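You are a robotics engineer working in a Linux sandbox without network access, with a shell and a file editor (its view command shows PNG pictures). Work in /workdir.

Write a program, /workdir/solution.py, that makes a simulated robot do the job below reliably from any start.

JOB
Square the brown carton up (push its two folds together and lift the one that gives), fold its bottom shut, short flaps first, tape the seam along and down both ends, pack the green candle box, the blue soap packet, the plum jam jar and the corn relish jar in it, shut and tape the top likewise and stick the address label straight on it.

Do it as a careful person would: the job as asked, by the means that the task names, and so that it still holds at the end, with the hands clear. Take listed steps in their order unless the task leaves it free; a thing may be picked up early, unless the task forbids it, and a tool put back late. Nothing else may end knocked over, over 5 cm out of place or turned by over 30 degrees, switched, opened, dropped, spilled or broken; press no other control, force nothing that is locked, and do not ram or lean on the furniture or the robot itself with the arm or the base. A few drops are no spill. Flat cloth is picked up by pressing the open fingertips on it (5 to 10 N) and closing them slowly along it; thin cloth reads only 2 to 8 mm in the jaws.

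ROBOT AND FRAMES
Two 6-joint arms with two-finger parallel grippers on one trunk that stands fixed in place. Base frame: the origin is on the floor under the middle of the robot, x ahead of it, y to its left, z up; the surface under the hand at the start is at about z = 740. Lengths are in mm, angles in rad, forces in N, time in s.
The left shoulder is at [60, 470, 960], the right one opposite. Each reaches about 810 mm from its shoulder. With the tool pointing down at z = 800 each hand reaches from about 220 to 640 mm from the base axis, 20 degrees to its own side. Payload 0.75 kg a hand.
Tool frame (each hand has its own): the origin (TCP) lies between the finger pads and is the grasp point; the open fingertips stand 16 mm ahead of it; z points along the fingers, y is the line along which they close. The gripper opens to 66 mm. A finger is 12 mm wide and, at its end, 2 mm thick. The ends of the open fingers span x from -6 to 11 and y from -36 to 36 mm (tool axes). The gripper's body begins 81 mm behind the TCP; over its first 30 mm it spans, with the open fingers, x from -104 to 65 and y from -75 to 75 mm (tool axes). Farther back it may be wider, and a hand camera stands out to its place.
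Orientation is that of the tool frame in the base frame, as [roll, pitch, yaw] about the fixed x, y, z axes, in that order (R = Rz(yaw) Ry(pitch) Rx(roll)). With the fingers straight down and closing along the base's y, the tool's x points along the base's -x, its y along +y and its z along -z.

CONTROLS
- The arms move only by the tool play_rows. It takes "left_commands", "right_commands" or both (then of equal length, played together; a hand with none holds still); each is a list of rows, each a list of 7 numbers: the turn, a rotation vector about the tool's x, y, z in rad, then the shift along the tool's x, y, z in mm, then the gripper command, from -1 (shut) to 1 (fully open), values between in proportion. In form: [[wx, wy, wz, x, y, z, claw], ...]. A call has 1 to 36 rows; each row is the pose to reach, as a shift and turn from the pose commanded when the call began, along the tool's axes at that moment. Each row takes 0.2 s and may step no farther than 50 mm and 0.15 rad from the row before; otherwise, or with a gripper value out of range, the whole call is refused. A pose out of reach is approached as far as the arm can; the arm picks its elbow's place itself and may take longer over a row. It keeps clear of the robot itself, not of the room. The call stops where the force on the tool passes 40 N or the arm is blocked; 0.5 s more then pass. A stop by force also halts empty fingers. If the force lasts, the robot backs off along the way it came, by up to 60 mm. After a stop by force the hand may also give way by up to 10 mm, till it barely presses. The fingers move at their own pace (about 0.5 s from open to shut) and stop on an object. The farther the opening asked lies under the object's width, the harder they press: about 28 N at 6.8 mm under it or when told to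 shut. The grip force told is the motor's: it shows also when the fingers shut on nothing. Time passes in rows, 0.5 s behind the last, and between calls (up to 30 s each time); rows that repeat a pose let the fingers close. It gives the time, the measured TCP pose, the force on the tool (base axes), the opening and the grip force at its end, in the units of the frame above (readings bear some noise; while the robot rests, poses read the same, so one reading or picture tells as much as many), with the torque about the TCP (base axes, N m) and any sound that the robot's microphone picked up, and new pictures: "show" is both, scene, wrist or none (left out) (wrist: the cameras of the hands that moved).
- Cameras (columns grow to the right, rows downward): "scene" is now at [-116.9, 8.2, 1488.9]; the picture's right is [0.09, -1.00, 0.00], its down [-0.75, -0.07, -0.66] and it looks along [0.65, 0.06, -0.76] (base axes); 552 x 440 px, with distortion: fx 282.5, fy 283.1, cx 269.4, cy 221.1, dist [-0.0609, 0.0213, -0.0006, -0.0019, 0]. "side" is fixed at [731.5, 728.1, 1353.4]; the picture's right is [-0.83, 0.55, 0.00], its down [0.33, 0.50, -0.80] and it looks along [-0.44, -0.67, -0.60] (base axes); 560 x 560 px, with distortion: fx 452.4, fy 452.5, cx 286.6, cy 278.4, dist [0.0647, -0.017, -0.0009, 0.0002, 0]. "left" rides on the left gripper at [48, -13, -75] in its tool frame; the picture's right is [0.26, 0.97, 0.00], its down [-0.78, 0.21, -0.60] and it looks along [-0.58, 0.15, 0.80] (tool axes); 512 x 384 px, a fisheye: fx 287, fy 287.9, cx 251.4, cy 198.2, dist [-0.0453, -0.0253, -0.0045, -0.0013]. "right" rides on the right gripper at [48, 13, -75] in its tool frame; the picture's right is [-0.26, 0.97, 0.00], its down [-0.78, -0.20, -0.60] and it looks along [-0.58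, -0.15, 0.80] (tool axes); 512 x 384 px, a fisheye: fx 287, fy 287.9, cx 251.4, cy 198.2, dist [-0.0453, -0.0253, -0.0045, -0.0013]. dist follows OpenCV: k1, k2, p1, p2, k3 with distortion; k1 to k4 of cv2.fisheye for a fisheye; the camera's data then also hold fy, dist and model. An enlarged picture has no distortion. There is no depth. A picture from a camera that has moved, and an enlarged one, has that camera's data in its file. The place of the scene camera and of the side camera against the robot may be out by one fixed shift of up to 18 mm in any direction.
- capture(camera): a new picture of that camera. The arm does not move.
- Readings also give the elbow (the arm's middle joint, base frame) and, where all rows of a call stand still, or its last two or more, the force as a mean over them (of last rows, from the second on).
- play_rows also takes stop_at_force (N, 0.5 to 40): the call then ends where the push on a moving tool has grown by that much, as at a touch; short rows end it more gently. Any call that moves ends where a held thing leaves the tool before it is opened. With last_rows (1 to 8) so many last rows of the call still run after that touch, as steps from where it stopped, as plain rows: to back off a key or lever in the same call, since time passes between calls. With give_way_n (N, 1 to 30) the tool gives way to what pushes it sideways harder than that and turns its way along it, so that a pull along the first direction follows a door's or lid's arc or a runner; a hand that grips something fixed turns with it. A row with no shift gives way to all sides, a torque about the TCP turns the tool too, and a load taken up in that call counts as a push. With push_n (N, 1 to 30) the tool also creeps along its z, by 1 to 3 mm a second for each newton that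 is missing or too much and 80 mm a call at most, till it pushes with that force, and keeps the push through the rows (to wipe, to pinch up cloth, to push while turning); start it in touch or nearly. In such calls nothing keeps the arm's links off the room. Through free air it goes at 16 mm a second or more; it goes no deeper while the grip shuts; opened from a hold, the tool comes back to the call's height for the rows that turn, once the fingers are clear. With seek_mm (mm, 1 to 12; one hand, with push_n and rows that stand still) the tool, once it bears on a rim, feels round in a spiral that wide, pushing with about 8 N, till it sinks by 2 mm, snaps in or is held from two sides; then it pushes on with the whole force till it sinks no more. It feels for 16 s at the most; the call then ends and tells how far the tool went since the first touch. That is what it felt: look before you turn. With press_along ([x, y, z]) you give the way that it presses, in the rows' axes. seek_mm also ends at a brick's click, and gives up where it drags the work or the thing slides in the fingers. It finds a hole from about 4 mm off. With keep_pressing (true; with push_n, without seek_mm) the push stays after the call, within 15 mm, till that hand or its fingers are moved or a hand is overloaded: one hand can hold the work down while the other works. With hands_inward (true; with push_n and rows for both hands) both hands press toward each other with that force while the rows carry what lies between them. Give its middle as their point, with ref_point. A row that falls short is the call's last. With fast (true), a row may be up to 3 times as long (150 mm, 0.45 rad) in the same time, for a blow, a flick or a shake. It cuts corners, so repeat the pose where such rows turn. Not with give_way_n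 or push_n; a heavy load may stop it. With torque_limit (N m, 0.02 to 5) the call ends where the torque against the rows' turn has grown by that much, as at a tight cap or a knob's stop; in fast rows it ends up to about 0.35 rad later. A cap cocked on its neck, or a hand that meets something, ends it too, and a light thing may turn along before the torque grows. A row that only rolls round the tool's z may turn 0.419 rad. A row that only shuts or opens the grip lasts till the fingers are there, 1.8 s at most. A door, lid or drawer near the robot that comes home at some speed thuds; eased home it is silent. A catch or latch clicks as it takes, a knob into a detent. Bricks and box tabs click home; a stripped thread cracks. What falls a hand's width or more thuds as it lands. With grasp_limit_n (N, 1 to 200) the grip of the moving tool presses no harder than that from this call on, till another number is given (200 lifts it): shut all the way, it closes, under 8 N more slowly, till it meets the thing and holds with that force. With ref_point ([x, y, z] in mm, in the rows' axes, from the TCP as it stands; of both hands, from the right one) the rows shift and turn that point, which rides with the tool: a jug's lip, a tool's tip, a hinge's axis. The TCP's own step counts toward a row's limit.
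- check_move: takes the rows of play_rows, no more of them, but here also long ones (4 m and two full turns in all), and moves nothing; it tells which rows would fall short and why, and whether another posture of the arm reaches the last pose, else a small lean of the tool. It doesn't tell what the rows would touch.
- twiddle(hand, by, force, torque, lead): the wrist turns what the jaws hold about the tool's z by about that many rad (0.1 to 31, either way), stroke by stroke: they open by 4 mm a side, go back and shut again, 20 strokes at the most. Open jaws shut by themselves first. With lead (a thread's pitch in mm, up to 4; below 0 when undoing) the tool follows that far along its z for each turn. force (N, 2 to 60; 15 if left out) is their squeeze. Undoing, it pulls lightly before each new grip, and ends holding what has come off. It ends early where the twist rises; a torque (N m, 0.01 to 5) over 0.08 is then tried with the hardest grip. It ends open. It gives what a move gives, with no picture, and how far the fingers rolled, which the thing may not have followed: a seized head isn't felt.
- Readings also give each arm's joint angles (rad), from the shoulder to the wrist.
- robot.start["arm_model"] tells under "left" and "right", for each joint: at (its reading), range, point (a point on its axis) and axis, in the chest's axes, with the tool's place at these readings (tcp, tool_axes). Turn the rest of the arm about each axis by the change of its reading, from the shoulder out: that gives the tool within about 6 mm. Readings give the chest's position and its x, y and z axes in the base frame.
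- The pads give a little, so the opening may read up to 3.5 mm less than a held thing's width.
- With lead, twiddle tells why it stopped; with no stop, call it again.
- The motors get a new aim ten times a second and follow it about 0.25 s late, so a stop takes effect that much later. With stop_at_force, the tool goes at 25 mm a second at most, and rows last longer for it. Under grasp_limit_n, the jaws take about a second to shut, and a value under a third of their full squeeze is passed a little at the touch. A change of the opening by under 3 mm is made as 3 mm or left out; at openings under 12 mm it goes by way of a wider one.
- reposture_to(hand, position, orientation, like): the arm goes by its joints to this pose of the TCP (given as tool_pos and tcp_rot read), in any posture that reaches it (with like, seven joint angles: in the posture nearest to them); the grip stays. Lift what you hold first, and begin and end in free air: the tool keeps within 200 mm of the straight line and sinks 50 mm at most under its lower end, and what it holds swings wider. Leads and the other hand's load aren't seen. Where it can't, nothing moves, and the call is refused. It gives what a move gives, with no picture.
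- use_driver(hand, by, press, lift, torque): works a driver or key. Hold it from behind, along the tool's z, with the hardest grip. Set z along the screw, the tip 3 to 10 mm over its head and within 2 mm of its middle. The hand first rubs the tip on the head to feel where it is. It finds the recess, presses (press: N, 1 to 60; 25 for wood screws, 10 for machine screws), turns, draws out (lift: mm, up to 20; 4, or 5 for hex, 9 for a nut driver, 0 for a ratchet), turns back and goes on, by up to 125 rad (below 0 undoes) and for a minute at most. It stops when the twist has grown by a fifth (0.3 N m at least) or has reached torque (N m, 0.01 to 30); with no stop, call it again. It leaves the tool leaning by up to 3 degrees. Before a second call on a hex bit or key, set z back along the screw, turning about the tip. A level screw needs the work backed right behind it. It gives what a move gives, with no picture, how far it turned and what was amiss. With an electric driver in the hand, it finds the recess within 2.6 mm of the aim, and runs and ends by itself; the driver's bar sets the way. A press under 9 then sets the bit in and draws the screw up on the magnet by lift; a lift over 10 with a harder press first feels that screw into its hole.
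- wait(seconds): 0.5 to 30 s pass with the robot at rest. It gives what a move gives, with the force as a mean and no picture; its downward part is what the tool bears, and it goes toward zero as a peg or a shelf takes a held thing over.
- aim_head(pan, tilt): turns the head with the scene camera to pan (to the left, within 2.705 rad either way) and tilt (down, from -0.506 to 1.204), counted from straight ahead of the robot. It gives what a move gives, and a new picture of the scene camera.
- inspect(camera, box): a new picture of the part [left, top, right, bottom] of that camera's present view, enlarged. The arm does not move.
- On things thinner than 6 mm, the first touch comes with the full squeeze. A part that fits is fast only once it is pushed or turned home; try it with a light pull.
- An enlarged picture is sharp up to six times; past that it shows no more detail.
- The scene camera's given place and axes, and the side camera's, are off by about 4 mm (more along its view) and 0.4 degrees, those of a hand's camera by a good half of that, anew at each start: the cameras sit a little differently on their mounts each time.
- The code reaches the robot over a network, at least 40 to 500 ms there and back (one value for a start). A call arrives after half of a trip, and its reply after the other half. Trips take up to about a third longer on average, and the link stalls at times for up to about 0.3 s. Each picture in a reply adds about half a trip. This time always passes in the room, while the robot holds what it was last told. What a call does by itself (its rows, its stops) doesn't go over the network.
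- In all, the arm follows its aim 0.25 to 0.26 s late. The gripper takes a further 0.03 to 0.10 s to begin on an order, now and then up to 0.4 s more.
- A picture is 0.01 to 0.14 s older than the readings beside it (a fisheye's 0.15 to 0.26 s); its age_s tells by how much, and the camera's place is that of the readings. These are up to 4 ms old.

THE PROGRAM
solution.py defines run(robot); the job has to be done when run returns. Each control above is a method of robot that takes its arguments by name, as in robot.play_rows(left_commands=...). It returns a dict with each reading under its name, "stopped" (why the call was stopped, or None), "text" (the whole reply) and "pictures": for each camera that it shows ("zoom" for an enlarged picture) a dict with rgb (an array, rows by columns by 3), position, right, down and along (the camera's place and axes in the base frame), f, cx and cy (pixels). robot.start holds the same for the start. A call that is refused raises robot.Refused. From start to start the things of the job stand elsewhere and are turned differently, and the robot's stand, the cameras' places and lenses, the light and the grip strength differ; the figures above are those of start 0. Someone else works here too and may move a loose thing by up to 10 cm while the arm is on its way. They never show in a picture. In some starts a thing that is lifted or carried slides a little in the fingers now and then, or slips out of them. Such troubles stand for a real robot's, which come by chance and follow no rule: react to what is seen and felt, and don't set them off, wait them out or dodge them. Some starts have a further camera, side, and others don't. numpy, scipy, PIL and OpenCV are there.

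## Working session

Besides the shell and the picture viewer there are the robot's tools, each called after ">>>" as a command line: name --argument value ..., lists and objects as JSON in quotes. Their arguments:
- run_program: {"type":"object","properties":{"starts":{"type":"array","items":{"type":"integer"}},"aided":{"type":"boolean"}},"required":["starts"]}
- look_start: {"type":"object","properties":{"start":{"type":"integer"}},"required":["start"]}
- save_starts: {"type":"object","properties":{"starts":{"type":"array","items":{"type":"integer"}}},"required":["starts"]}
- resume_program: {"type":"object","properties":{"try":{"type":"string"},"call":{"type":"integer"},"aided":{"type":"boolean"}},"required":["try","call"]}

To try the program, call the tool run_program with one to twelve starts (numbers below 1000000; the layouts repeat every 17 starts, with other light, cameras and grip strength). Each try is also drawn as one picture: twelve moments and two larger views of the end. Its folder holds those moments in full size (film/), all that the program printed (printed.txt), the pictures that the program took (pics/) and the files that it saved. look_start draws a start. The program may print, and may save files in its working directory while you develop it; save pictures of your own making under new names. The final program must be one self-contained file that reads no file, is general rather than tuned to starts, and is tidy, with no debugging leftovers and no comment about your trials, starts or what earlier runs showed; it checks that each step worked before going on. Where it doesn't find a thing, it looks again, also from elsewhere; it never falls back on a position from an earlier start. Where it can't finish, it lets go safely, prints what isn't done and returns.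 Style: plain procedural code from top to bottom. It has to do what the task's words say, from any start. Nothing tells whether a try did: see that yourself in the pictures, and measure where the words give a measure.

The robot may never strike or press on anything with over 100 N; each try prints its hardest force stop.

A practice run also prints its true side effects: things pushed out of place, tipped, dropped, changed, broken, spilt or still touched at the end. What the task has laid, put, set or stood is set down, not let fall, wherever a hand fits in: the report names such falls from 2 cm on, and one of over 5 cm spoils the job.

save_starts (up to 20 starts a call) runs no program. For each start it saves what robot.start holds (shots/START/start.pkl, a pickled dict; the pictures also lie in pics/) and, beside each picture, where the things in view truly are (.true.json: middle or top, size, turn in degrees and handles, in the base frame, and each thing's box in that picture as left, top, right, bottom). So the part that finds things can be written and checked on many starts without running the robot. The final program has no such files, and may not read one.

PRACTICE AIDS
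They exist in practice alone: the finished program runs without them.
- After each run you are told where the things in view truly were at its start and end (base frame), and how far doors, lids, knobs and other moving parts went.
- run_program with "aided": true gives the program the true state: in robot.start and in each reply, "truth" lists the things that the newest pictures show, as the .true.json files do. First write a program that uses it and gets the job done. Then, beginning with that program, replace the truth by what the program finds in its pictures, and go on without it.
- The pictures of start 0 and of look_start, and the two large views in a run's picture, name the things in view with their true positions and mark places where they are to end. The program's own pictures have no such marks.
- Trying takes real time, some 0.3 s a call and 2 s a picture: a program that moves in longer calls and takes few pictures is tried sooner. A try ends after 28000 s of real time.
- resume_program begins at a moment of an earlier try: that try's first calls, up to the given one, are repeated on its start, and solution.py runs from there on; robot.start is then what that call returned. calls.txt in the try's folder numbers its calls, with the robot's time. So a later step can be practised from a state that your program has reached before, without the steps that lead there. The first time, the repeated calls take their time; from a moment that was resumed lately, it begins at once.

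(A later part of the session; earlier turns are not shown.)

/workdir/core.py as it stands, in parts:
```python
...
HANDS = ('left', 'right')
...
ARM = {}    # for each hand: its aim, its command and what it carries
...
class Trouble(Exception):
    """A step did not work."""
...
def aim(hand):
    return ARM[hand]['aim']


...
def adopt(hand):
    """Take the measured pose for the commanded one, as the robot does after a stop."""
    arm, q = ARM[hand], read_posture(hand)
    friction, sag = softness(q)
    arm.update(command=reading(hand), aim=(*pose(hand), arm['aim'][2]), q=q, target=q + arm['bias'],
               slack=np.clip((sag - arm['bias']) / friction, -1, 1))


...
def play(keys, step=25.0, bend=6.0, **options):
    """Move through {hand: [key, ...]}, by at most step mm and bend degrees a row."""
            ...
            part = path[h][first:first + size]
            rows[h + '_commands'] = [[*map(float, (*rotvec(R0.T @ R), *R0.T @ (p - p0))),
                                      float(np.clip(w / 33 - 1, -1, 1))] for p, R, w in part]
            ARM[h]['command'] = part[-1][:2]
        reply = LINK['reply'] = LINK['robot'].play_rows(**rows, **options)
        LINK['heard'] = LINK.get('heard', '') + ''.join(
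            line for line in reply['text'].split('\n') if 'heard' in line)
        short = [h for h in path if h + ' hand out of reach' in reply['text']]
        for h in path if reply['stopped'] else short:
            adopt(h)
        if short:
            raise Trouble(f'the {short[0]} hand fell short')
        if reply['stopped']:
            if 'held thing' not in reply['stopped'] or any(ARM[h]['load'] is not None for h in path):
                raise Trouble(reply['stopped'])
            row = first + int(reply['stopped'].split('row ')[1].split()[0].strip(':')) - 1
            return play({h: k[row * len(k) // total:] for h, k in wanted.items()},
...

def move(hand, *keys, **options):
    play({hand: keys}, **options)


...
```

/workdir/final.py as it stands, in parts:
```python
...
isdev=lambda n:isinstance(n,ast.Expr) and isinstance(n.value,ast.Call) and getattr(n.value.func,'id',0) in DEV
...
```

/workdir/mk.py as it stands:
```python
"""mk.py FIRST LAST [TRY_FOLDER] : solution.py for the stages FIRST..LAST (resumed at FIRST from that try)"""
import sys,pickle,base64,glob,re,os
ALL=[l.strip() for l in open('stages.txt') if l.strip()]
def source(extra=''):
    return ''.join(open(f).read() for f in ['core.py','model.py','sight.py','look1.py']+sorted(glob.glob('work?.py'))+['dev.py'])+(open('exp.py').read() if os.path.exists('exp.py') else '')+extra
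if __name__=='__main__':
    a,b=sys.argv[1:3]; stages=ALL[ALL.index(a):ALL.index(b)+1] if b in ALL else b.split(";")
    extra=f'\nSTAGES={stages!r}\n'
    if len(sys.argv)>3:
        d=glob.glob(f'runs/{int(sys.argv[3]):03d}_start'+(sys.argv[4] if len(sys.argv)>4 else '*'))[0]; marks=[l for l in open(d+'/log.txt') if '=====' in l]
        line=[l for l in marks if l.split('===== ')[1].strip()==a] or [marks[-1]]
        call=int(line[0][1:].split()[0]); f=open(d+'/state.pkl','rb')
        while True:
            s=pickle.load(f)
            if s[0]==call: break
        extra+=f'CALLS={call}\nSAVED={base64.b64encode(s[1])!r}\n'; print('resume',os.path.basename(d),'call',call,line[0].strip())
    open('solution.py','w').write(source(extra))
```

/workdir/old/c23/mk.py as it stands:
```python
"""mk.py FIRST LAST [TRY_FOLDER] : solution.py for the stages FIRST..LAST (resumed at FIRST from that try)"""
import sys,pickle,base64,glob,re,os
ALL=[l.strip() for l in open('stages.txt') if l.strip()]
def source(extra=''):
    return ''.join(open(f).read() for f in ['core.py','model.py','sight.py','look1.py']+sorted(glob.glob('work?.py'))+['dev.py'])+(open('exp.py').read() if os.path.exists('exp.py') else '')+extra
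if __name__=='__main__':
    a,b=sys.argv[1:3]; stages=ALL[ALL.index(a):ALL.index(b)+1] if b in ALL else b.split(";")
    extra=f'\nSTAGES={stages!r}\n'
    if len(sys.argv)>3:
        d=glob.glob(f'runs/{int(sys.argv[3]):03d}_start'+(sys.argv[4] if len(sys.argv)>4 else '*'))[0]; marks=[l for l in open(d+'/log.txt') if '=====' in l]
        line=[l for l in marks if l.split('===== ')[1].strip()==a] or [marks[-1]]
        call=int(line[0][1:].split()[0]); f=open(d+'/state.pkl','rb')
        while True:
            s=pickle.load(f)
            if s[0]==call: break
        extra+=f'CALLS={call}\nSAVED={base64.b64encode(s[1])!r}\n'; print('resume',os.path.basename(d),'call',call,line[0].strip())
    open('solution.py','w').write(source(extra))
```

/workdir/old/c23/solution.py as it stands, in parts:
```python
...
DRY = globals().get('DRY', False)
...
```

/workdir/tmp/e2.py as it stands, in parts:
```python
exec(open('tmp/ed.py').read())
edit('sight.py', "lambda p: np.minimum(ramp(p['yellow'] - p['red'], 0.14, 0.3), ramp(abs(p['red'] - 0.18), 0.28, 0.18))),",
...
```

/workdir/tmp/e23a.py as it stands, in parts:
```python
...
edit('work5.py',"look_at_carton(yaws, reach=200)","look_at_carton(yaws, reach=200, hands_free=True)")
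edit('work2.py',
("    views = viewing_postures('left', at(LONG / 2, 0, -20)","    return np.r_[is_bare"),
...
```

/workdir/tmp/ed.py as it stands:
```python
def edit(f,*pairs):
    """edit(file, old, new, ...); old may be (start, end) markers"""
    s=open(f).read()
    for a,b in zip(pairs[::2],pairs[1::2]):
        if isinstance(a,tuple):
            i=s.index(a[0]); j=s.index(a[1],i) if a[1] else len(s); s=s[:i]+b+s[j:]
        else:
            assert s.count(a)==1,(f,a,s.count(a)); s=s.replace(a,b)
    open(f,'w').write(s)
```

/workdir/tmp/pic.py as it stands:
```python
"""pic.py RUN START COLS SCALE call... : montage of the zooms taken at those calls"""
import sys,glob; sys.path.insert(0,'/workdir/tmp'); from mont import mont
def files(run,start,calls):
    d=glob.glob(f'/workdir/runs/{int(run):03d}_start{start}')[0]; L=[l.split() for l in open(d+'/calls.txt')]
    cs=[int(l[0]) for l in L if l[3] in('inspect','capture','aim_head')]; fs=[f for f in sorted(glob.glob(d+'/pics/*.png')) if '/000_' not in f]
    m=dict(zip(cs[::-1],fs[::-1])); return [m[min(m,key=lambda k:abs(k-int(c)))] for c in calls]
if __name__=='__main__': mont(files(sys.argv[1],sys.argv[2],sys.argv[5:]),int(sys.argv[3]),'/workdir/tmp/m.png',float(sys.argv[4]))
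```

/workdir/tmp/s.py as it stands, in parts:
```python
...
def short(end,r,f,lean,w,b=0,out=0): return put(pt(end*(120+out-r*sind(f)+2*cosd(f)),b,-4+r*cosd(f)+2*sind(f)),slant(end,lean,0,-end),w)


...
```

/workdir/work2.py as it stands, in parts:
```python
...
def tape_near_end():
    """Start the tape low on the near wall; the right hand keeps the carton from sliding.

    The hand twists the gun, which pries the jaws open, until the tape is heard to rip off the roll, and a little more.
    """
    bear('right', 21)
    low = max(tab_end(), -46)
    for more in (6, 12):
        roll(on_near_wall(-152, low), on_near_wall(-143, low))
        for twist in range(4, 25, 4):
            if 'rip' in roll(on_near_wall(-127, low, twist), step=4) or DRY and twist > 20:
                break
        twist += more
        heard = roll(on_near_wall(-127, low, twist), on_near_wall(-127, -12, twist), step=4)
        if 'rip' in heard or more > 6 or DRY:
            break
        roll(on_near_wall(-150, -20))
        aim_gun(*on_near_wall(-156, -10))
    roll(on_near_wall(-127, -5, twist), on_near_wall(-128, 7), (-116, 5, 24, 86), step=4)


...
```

```bash
cd /workdir && cat > tmp/e3.py <<'EOF'
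exec(open('tmp/ed.py').read())
edit('work2.py', "or DRY and twist > 20:", "or (DRY and twist > 20):")
edit('core.py', ("        for h in path if reply['stopped'] else short:", "def move("),
'''        idle = {h: [aim(h)] for h in HANDS if h not in path}
        for h in HANDS if reply['stopped'] else short:
            adopt(h)
        if short:
            raise Trouble(f'the {short[0]} hand fell short')
        if reply['stopped']:
            if 'held thing' not in reply['stopped'] or any(ARM[h]['load'] is not None for h in path):
                raise Trouble(reply['stopped'])
            row = first + int(reply['stopped'].split('row ')[1].split()[0].strip(':')) - 1
            return play({**idle, **{h: k[row * len(k) // total:] for h, k in wanted.items()}}, step, bend, **options)


''', '"""Take the measured pose for the commanded one, as the robot does after a stop."""',
'"""Take the measured pose for the commanded one, as the robot does for both hands after a stop."""')
EOF
python3 tmp/e3.py
python3 - <<'EOF'
for s in (157,164):
    L=[l.split() for l in open(f'/workdir/runs/120_start{s}/calls.txt')]
    print(s,' '.join(f"{l[0]}:{float(l[1])-float(p[1]):.1f}{'' if l[3]=='play_rows' else l[3][0]}" for p,l in zip(L,L[1:]) if (s==164 and 330<int(l[0])<680) or (s==157 and 340<int(l[0])<420)))
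EOF
```

```text
157 341:0.3i 342:2.2 343:4.8 344:4.8 345:1.6 346:1.6 347:5.3 348:4.8 349:1.3w 350:0.3c 351:7.1 352:6.0 353:0.3i 354:0.5i 355:0.5i 356:6.8 357:5.5 358:5.8 359:5.6 360:0.3i 361:1.2 362:1.1 363:1.0 364:1.0 365:1.2 366:1.0 367:1.0 368:1.0 369:1.2 370:1.7 371:6.2 372:5.6 373:1.4 374:1.6 375:1.3 376:1.6 377:5.9 378:5.4 379:5.2 380:5.0 381:0.3i 382:0.5i 383:0.5i 384:5.7 385:0.3i 386:1.2 387:1.1 388:5.6 389:5.2 390:0.3i 391:0.5i 392:0.5i 393:6.3 394:0.3i 395:1.2 396:1.0 397:1.6 398:1.8 399:1.6 400:1.8 401:1.4 402:0.3i 403:3.0 404:6.4 405:0.4i 406:1.2 407:1.1 408:1.0 409:1.0 410:5.4 411:2.3 412:0.4i 413:6.4 414:4.3 415:1.3w 416:0.2c 417:1.2 418:1.0 419:1.8
164 331:1.1 332:1.2 333:0.4i 334:1.5 335:0.3i 336:1.6 337:1.3 338:1.1 339:1.1 340:1.2 341:1.1 342:2.3 343:1.7 344:1.1 345:1.1 346:1.1 347:1.3 348:1.2 349:3.0 350:4.0 351:0.4i 352:1.4 353:1.2 354:1.2 355:0.4i 356:1.4 357:0.5i 358:1.5 359:0.3i 360:1.5 361:1.1 362:1.2 363:1.1 364:1.2 365:1.1 366:1.1 367:1.2 368:1.2 369:1.7 370:3.4 371:2.1 372:2.1 373:2.2 374:2.3 375:2.1 376:0.4i 377:5.2 378:4.7 379:0.3i 380:1.5 381:1.1 382:1.1 383:1.1 384:2.0 385:6.0 386:0.4i 387:2.6 388:0.5i 389:1.6 390:1.3 391:1.2 392:0.4i 393:1.5 394:0.4i 395:3.3 396:1.2 397:4.0 398:1.2 399:3.9 400:1.1 401:4.0 402:1.0 403:4.0 404:1.1 405:2.3 406:7.1 407:3.9 408:0.5i 409:1.8 410:0.4i 411:2.0 412:1.2 413:0.4i 414:3.3 415:1.2 416:3.9 417:1.2 418:3.9 419:1.1 420:4.1 421:1.1 422:4.1 423:1.2 424:2.8 425:7.3 426:3.9 427:0.5i 428:1.8 429:0.5i 430:1.9 431:1.3 432:0.5i 433:3.3 434:1.1 435:3.9 436:1.2 437:3.9 438:1.1 439:3.9 440:1.0 441:3.9 442:1.2 443:2.7 444:5.5 445:5.5 446:3.3 447:1.5 448:3.1 449:1.1 450:0.4i 451:2.5 452:5.0 453:5.0 454:1.7 455:1.7 456:5.3 457:4.9 458:1.4w 459:0.4c 460:7.5 461:5.9 462:0.4i 463:0.8i 464:6.5 465:0.4i 466:1.4 467:1.2 468:1.1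 469:1.2 470:5.8 471:5.5 472:0.5i 473:8.4 474:0.4i 475:1.5 476:1.5 477:1.1 478:1.4 479:2.1 480:1.1 481:1.1 482:5.9 483:5.7 484:1.5w 485:0.4c 486:1.3 487:1.2 488:1.1 489:1.2 490:1.7 491:1.7 492:8.2 493:2.1 494:6.2 495:1.5 496:1.1 497:1.1 498:1.2 499:0.5i 500:1.6 501:1.1 502:0.5i 503:1.5 504:0.5i 505:1.5 506:2.4 507:1.8 508:1.1 509:1.4 510:1.3 511:1.1 512:1.2 513:3.2 514:3.9 515:0.4i 516:1.4 517:1.1 518:1.1 519:0.4i 520:1.6 521:0.3i 522:1.6 523:0.4i 524:1.5 525:1.1 526:1.2 527:1.1 528:1.2 529:1.1 530:1.2 531:1.1 532:1.2 533:1.1 534:1.7 535:3.3 536:2.1 537:2.1 538:2.1 539:2.2 540:2.0 541:0.4i 542:7.2 543:0.5i 544:1.5 545:1.2 546:1.2 547:1.0 548:2.0 549:6.1 550:0.4i 551:2.5 552:0.4i 553:1.8 554:1.3 555:1.1 556:0.4i 557:3.4 558:1.1 559:3.9 560:1.1 561:4.0 562:1.1 563:3.1 564:5.5 565:5.3 566:3.3 567:1.7 568:3.3 569:1.1 570:1.2 571:1.2 572:0.4i 573:2.5 574:4.9 575:4.8 576:1.7 577:1.6 578:5.3 579:5.0 580:1.4w 581:0.4c 582:7.4 583:6.0 584:0.5i 585:0.9i 586:0.8i 587:7.3 588:5.8 589:5.8 590:1.4 591:6.6 592:0.6i 593:1.5 594:1.1 595:1.5 596:1.2 597:1.1 598:1.2 599:1.1 600:1.1 601:1.3 602:2.0 603:6.5 604:6.5 605:3.7 606:0.4i 607:0.7i 608:7.4 609:6.8 610:0.5i 611:1.4 612:1.3 613:1.2 614:1.1 615:1.7 616:2.0 617:2.4 618:1.9 619:1.5 620:0.4i 621:3.5 622:5.0 623:4.4 624:0.4i 625:1.4 626:1.2 627:1.3 628:1.1 629:5.6 630:2.5 631:0.4i 632:5.8 633:5.5 634:5.0 635:1.5w 636:0.3c 637:1.4 638:1.1 639:1.2 640:1.3 641:2.0 642:1.7 643:2.2 644:5.7 645:5.4 646:0.4i 647:1.4 648:1.2 649:1.1 650:2.7 651:1.2 652:1.1 653:2.9 654:1.8 655:1.6 656:2.7 657:7.3 658:1.4w 659:0.4c 660:1.5 661:1.1 662:1.3 663:1.9 664:1.7 665:2.2 666:7.5 667:0.4i 668:1.5 669:1.2 670:1.2 671:1.0 672:2.9 673:1.1 674:1.2 675:2.7 676:1.7 677:1.7 678:2.6 679:6.1
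```

View /workdir/runs/120_start164/film.png

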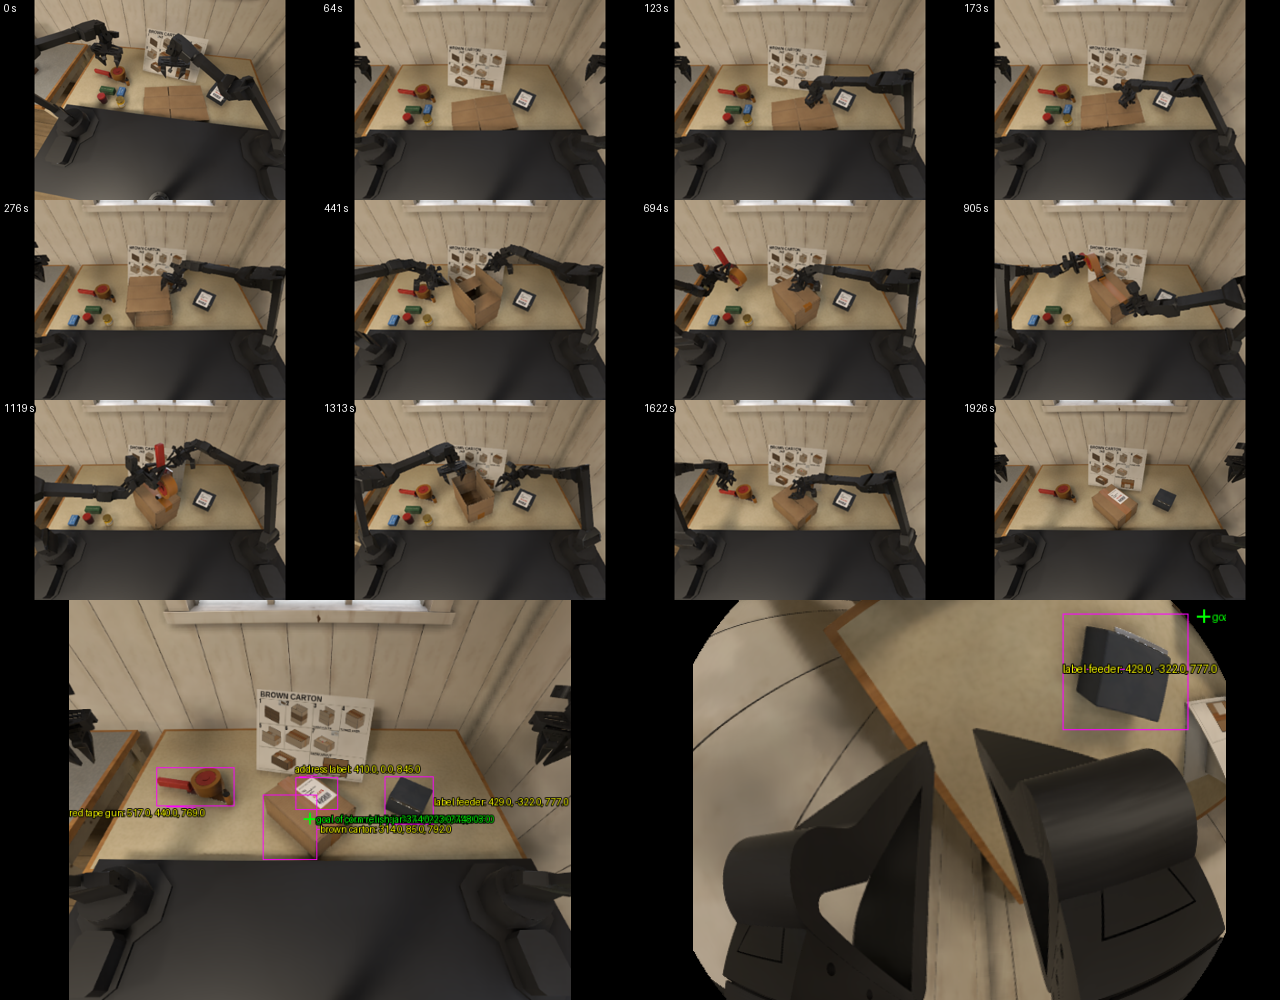

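```bash
cd /workdir && python3 - <<'EOF'
for s in (164,):
    L=[l.split() for l in open(f'/workdir/runs/120_start{s}/calls.txt')]
    print(s,' '.join(f"{l[0]}:{float(l[1])-float(p[1]):.1f}{'' if l[3]=='play_rows' else l[3][0]}" for p,l in zip(L,L[1:]) if 185<int(l[0])<300))
EOF
python3 tmp/pic.py 120 164 6 0.45 195 205 215 225 235 245 260 275 290 300 376 386 394 408 427 459 462 581
```

```text
164 186:1.7 187:1.9 188:1.1 189:0.4i 190:7.3 191:0.4i 192:1.4 193:1.1 194:1.1 195:7.1 196:0.5i 197:4.1 198:2.2 199:1.6 200:4.5 201:0.4i 202:1.4 203:1.1 204:1.1 205:1.2 206:7.2 207:5.7 208:1.3 209:5.1 210:0.4i 211:1.4 212:1.1 213:6.3 214:4.7 215:0.4i 216:6.9 217:6.2 218:0.5i 219:1.4 220:1.1 221:1.1 222:5.6 223:3.3 224:1.3 225:2.3 226:0.4i 227:7.3 228:7.0 229:1.4w 230:0.4c 231:1.5 232:1.2 233:1.6 234:1.7 235:8.2 236:2.1 237:6.2 238:1.5 239:1.3 240:1.1 241:1.2 242:0.4i 243:1.8 244:0.4i 245:1.6 246:1.2 247:2.3 248:1.7 249:1.1 250:1.1 251:1.1 252:1.1 253:1.1 254:3.1 255:1.8 256:6.7 257:3.6 258:1.1 259:0.4i 260:2.3 261:4.9 262:5.0 263:1.7 264:1.7 265:1.7 266:1.7 267:1.5 268:1.8 269:8.0 270:6.0 271:5.8 272:0.4i 273:1.0i 274:0.7i 275:4.6 276:7.4 277:0.5i 278:1.4 279:1.1 280:1.1 281:1.1 282:5.5 283:3.2 284:1.4 285:1.2 286:1.2 287:1.1 288:1.2 289:1.2 290:2.1 291:0.4i 292:2.2 293:1.7 294:1.5 295:1.7 296:8.0 297:3.9 298:0.4i 299:0.8i
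```

View /workdir/tmp/m.png

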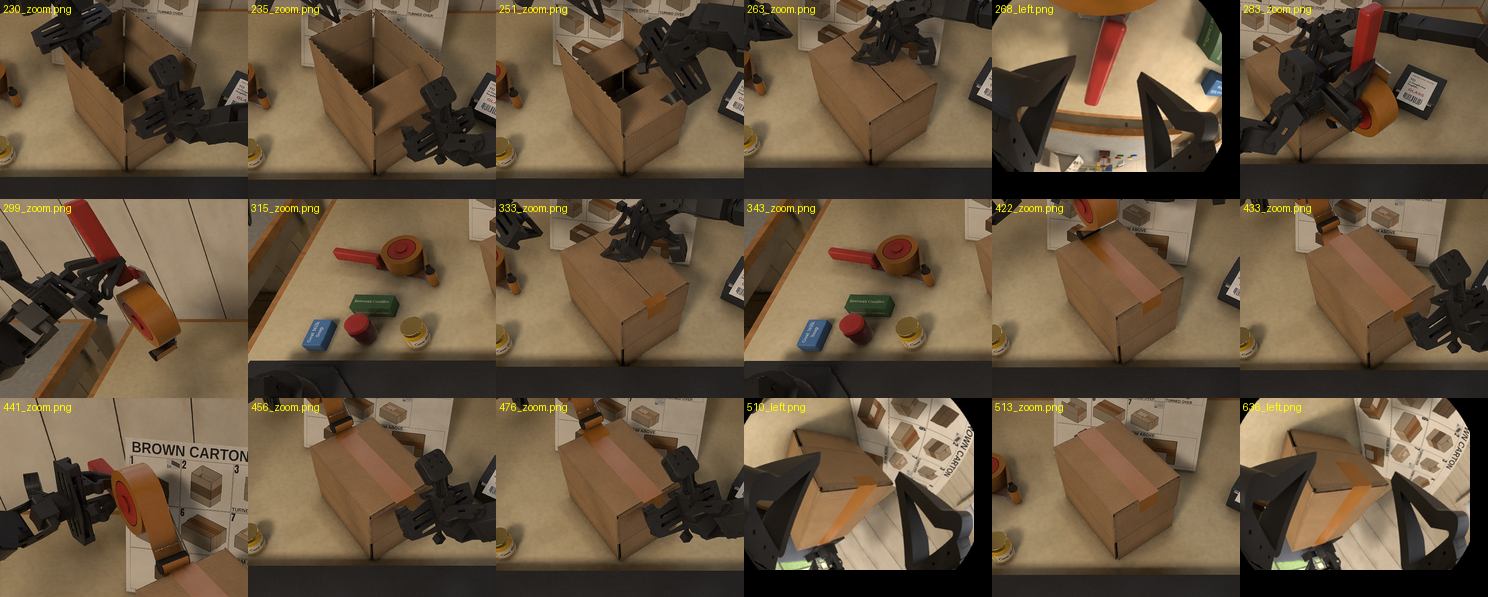

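```bash
cd /workdir && export OMP_NUM_THREADS=1 && cat >> final.py <<'EOF'
class Strip(ast.NodeTransformer):
    def visit_Expr(s,n): return None if isdev(n) else s.generic_visit(n)
    def visit_If(s,n):
        s.generic_visit(n); return n if n.body else None
    def visit_BoolOp(s,n):
        s.generic_visit(n); D=lambda v:isinstance(v,ast.Name) and v.id=='DRY'
        if isinstance(n.op,ast.And):
            if any(map(D,n.values)): return ast.Name('DRY',ast.Load())
            n.values=[v for v in n.values if not (isinstance(v,ast.UnaryOp) and D(v.operand))]
        else: n.values=[v for v in n.values if not D(v)]
        return n if len(n.values)>1 else n.values[0]
import difflib
print('differs from source:',[l.strip()[:150] for l in difflib.unified_diff(ast.unparse(Strip().visit(ast.parse(src))).split('\n'),ast.unparse(T).split('\n'),n=0)][2:])
EOF
python3 mk.py survey check_gun2; python3 dry.py 0 5 | grep -v option; python3 final.py go
```

```text
--- 0: 315 calls 793.2 s, cpu 11 lay_label:l(arm=-12)
--- 5: 335 calls 827.0 s, cpu 12 lay_label:l(arm=-12)
undefined set()
unused {'run'}
long [] lines 2499 semicolons []
differs from source: ['@@ -543 +543 @@', "-    return {'position': np.array(raw['position'], float), 'f': f, 'middle': middle, 'axes': np.c_[raw['right'], raw['down'], raw['along']], 'rgb': rg", "+    return {'position': np.array(raw['position'], float), 'f': f, 'middle': middle, 'axes': np.c_[raw['right'], raw['down'], raw['along']], 'size': n"]
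```

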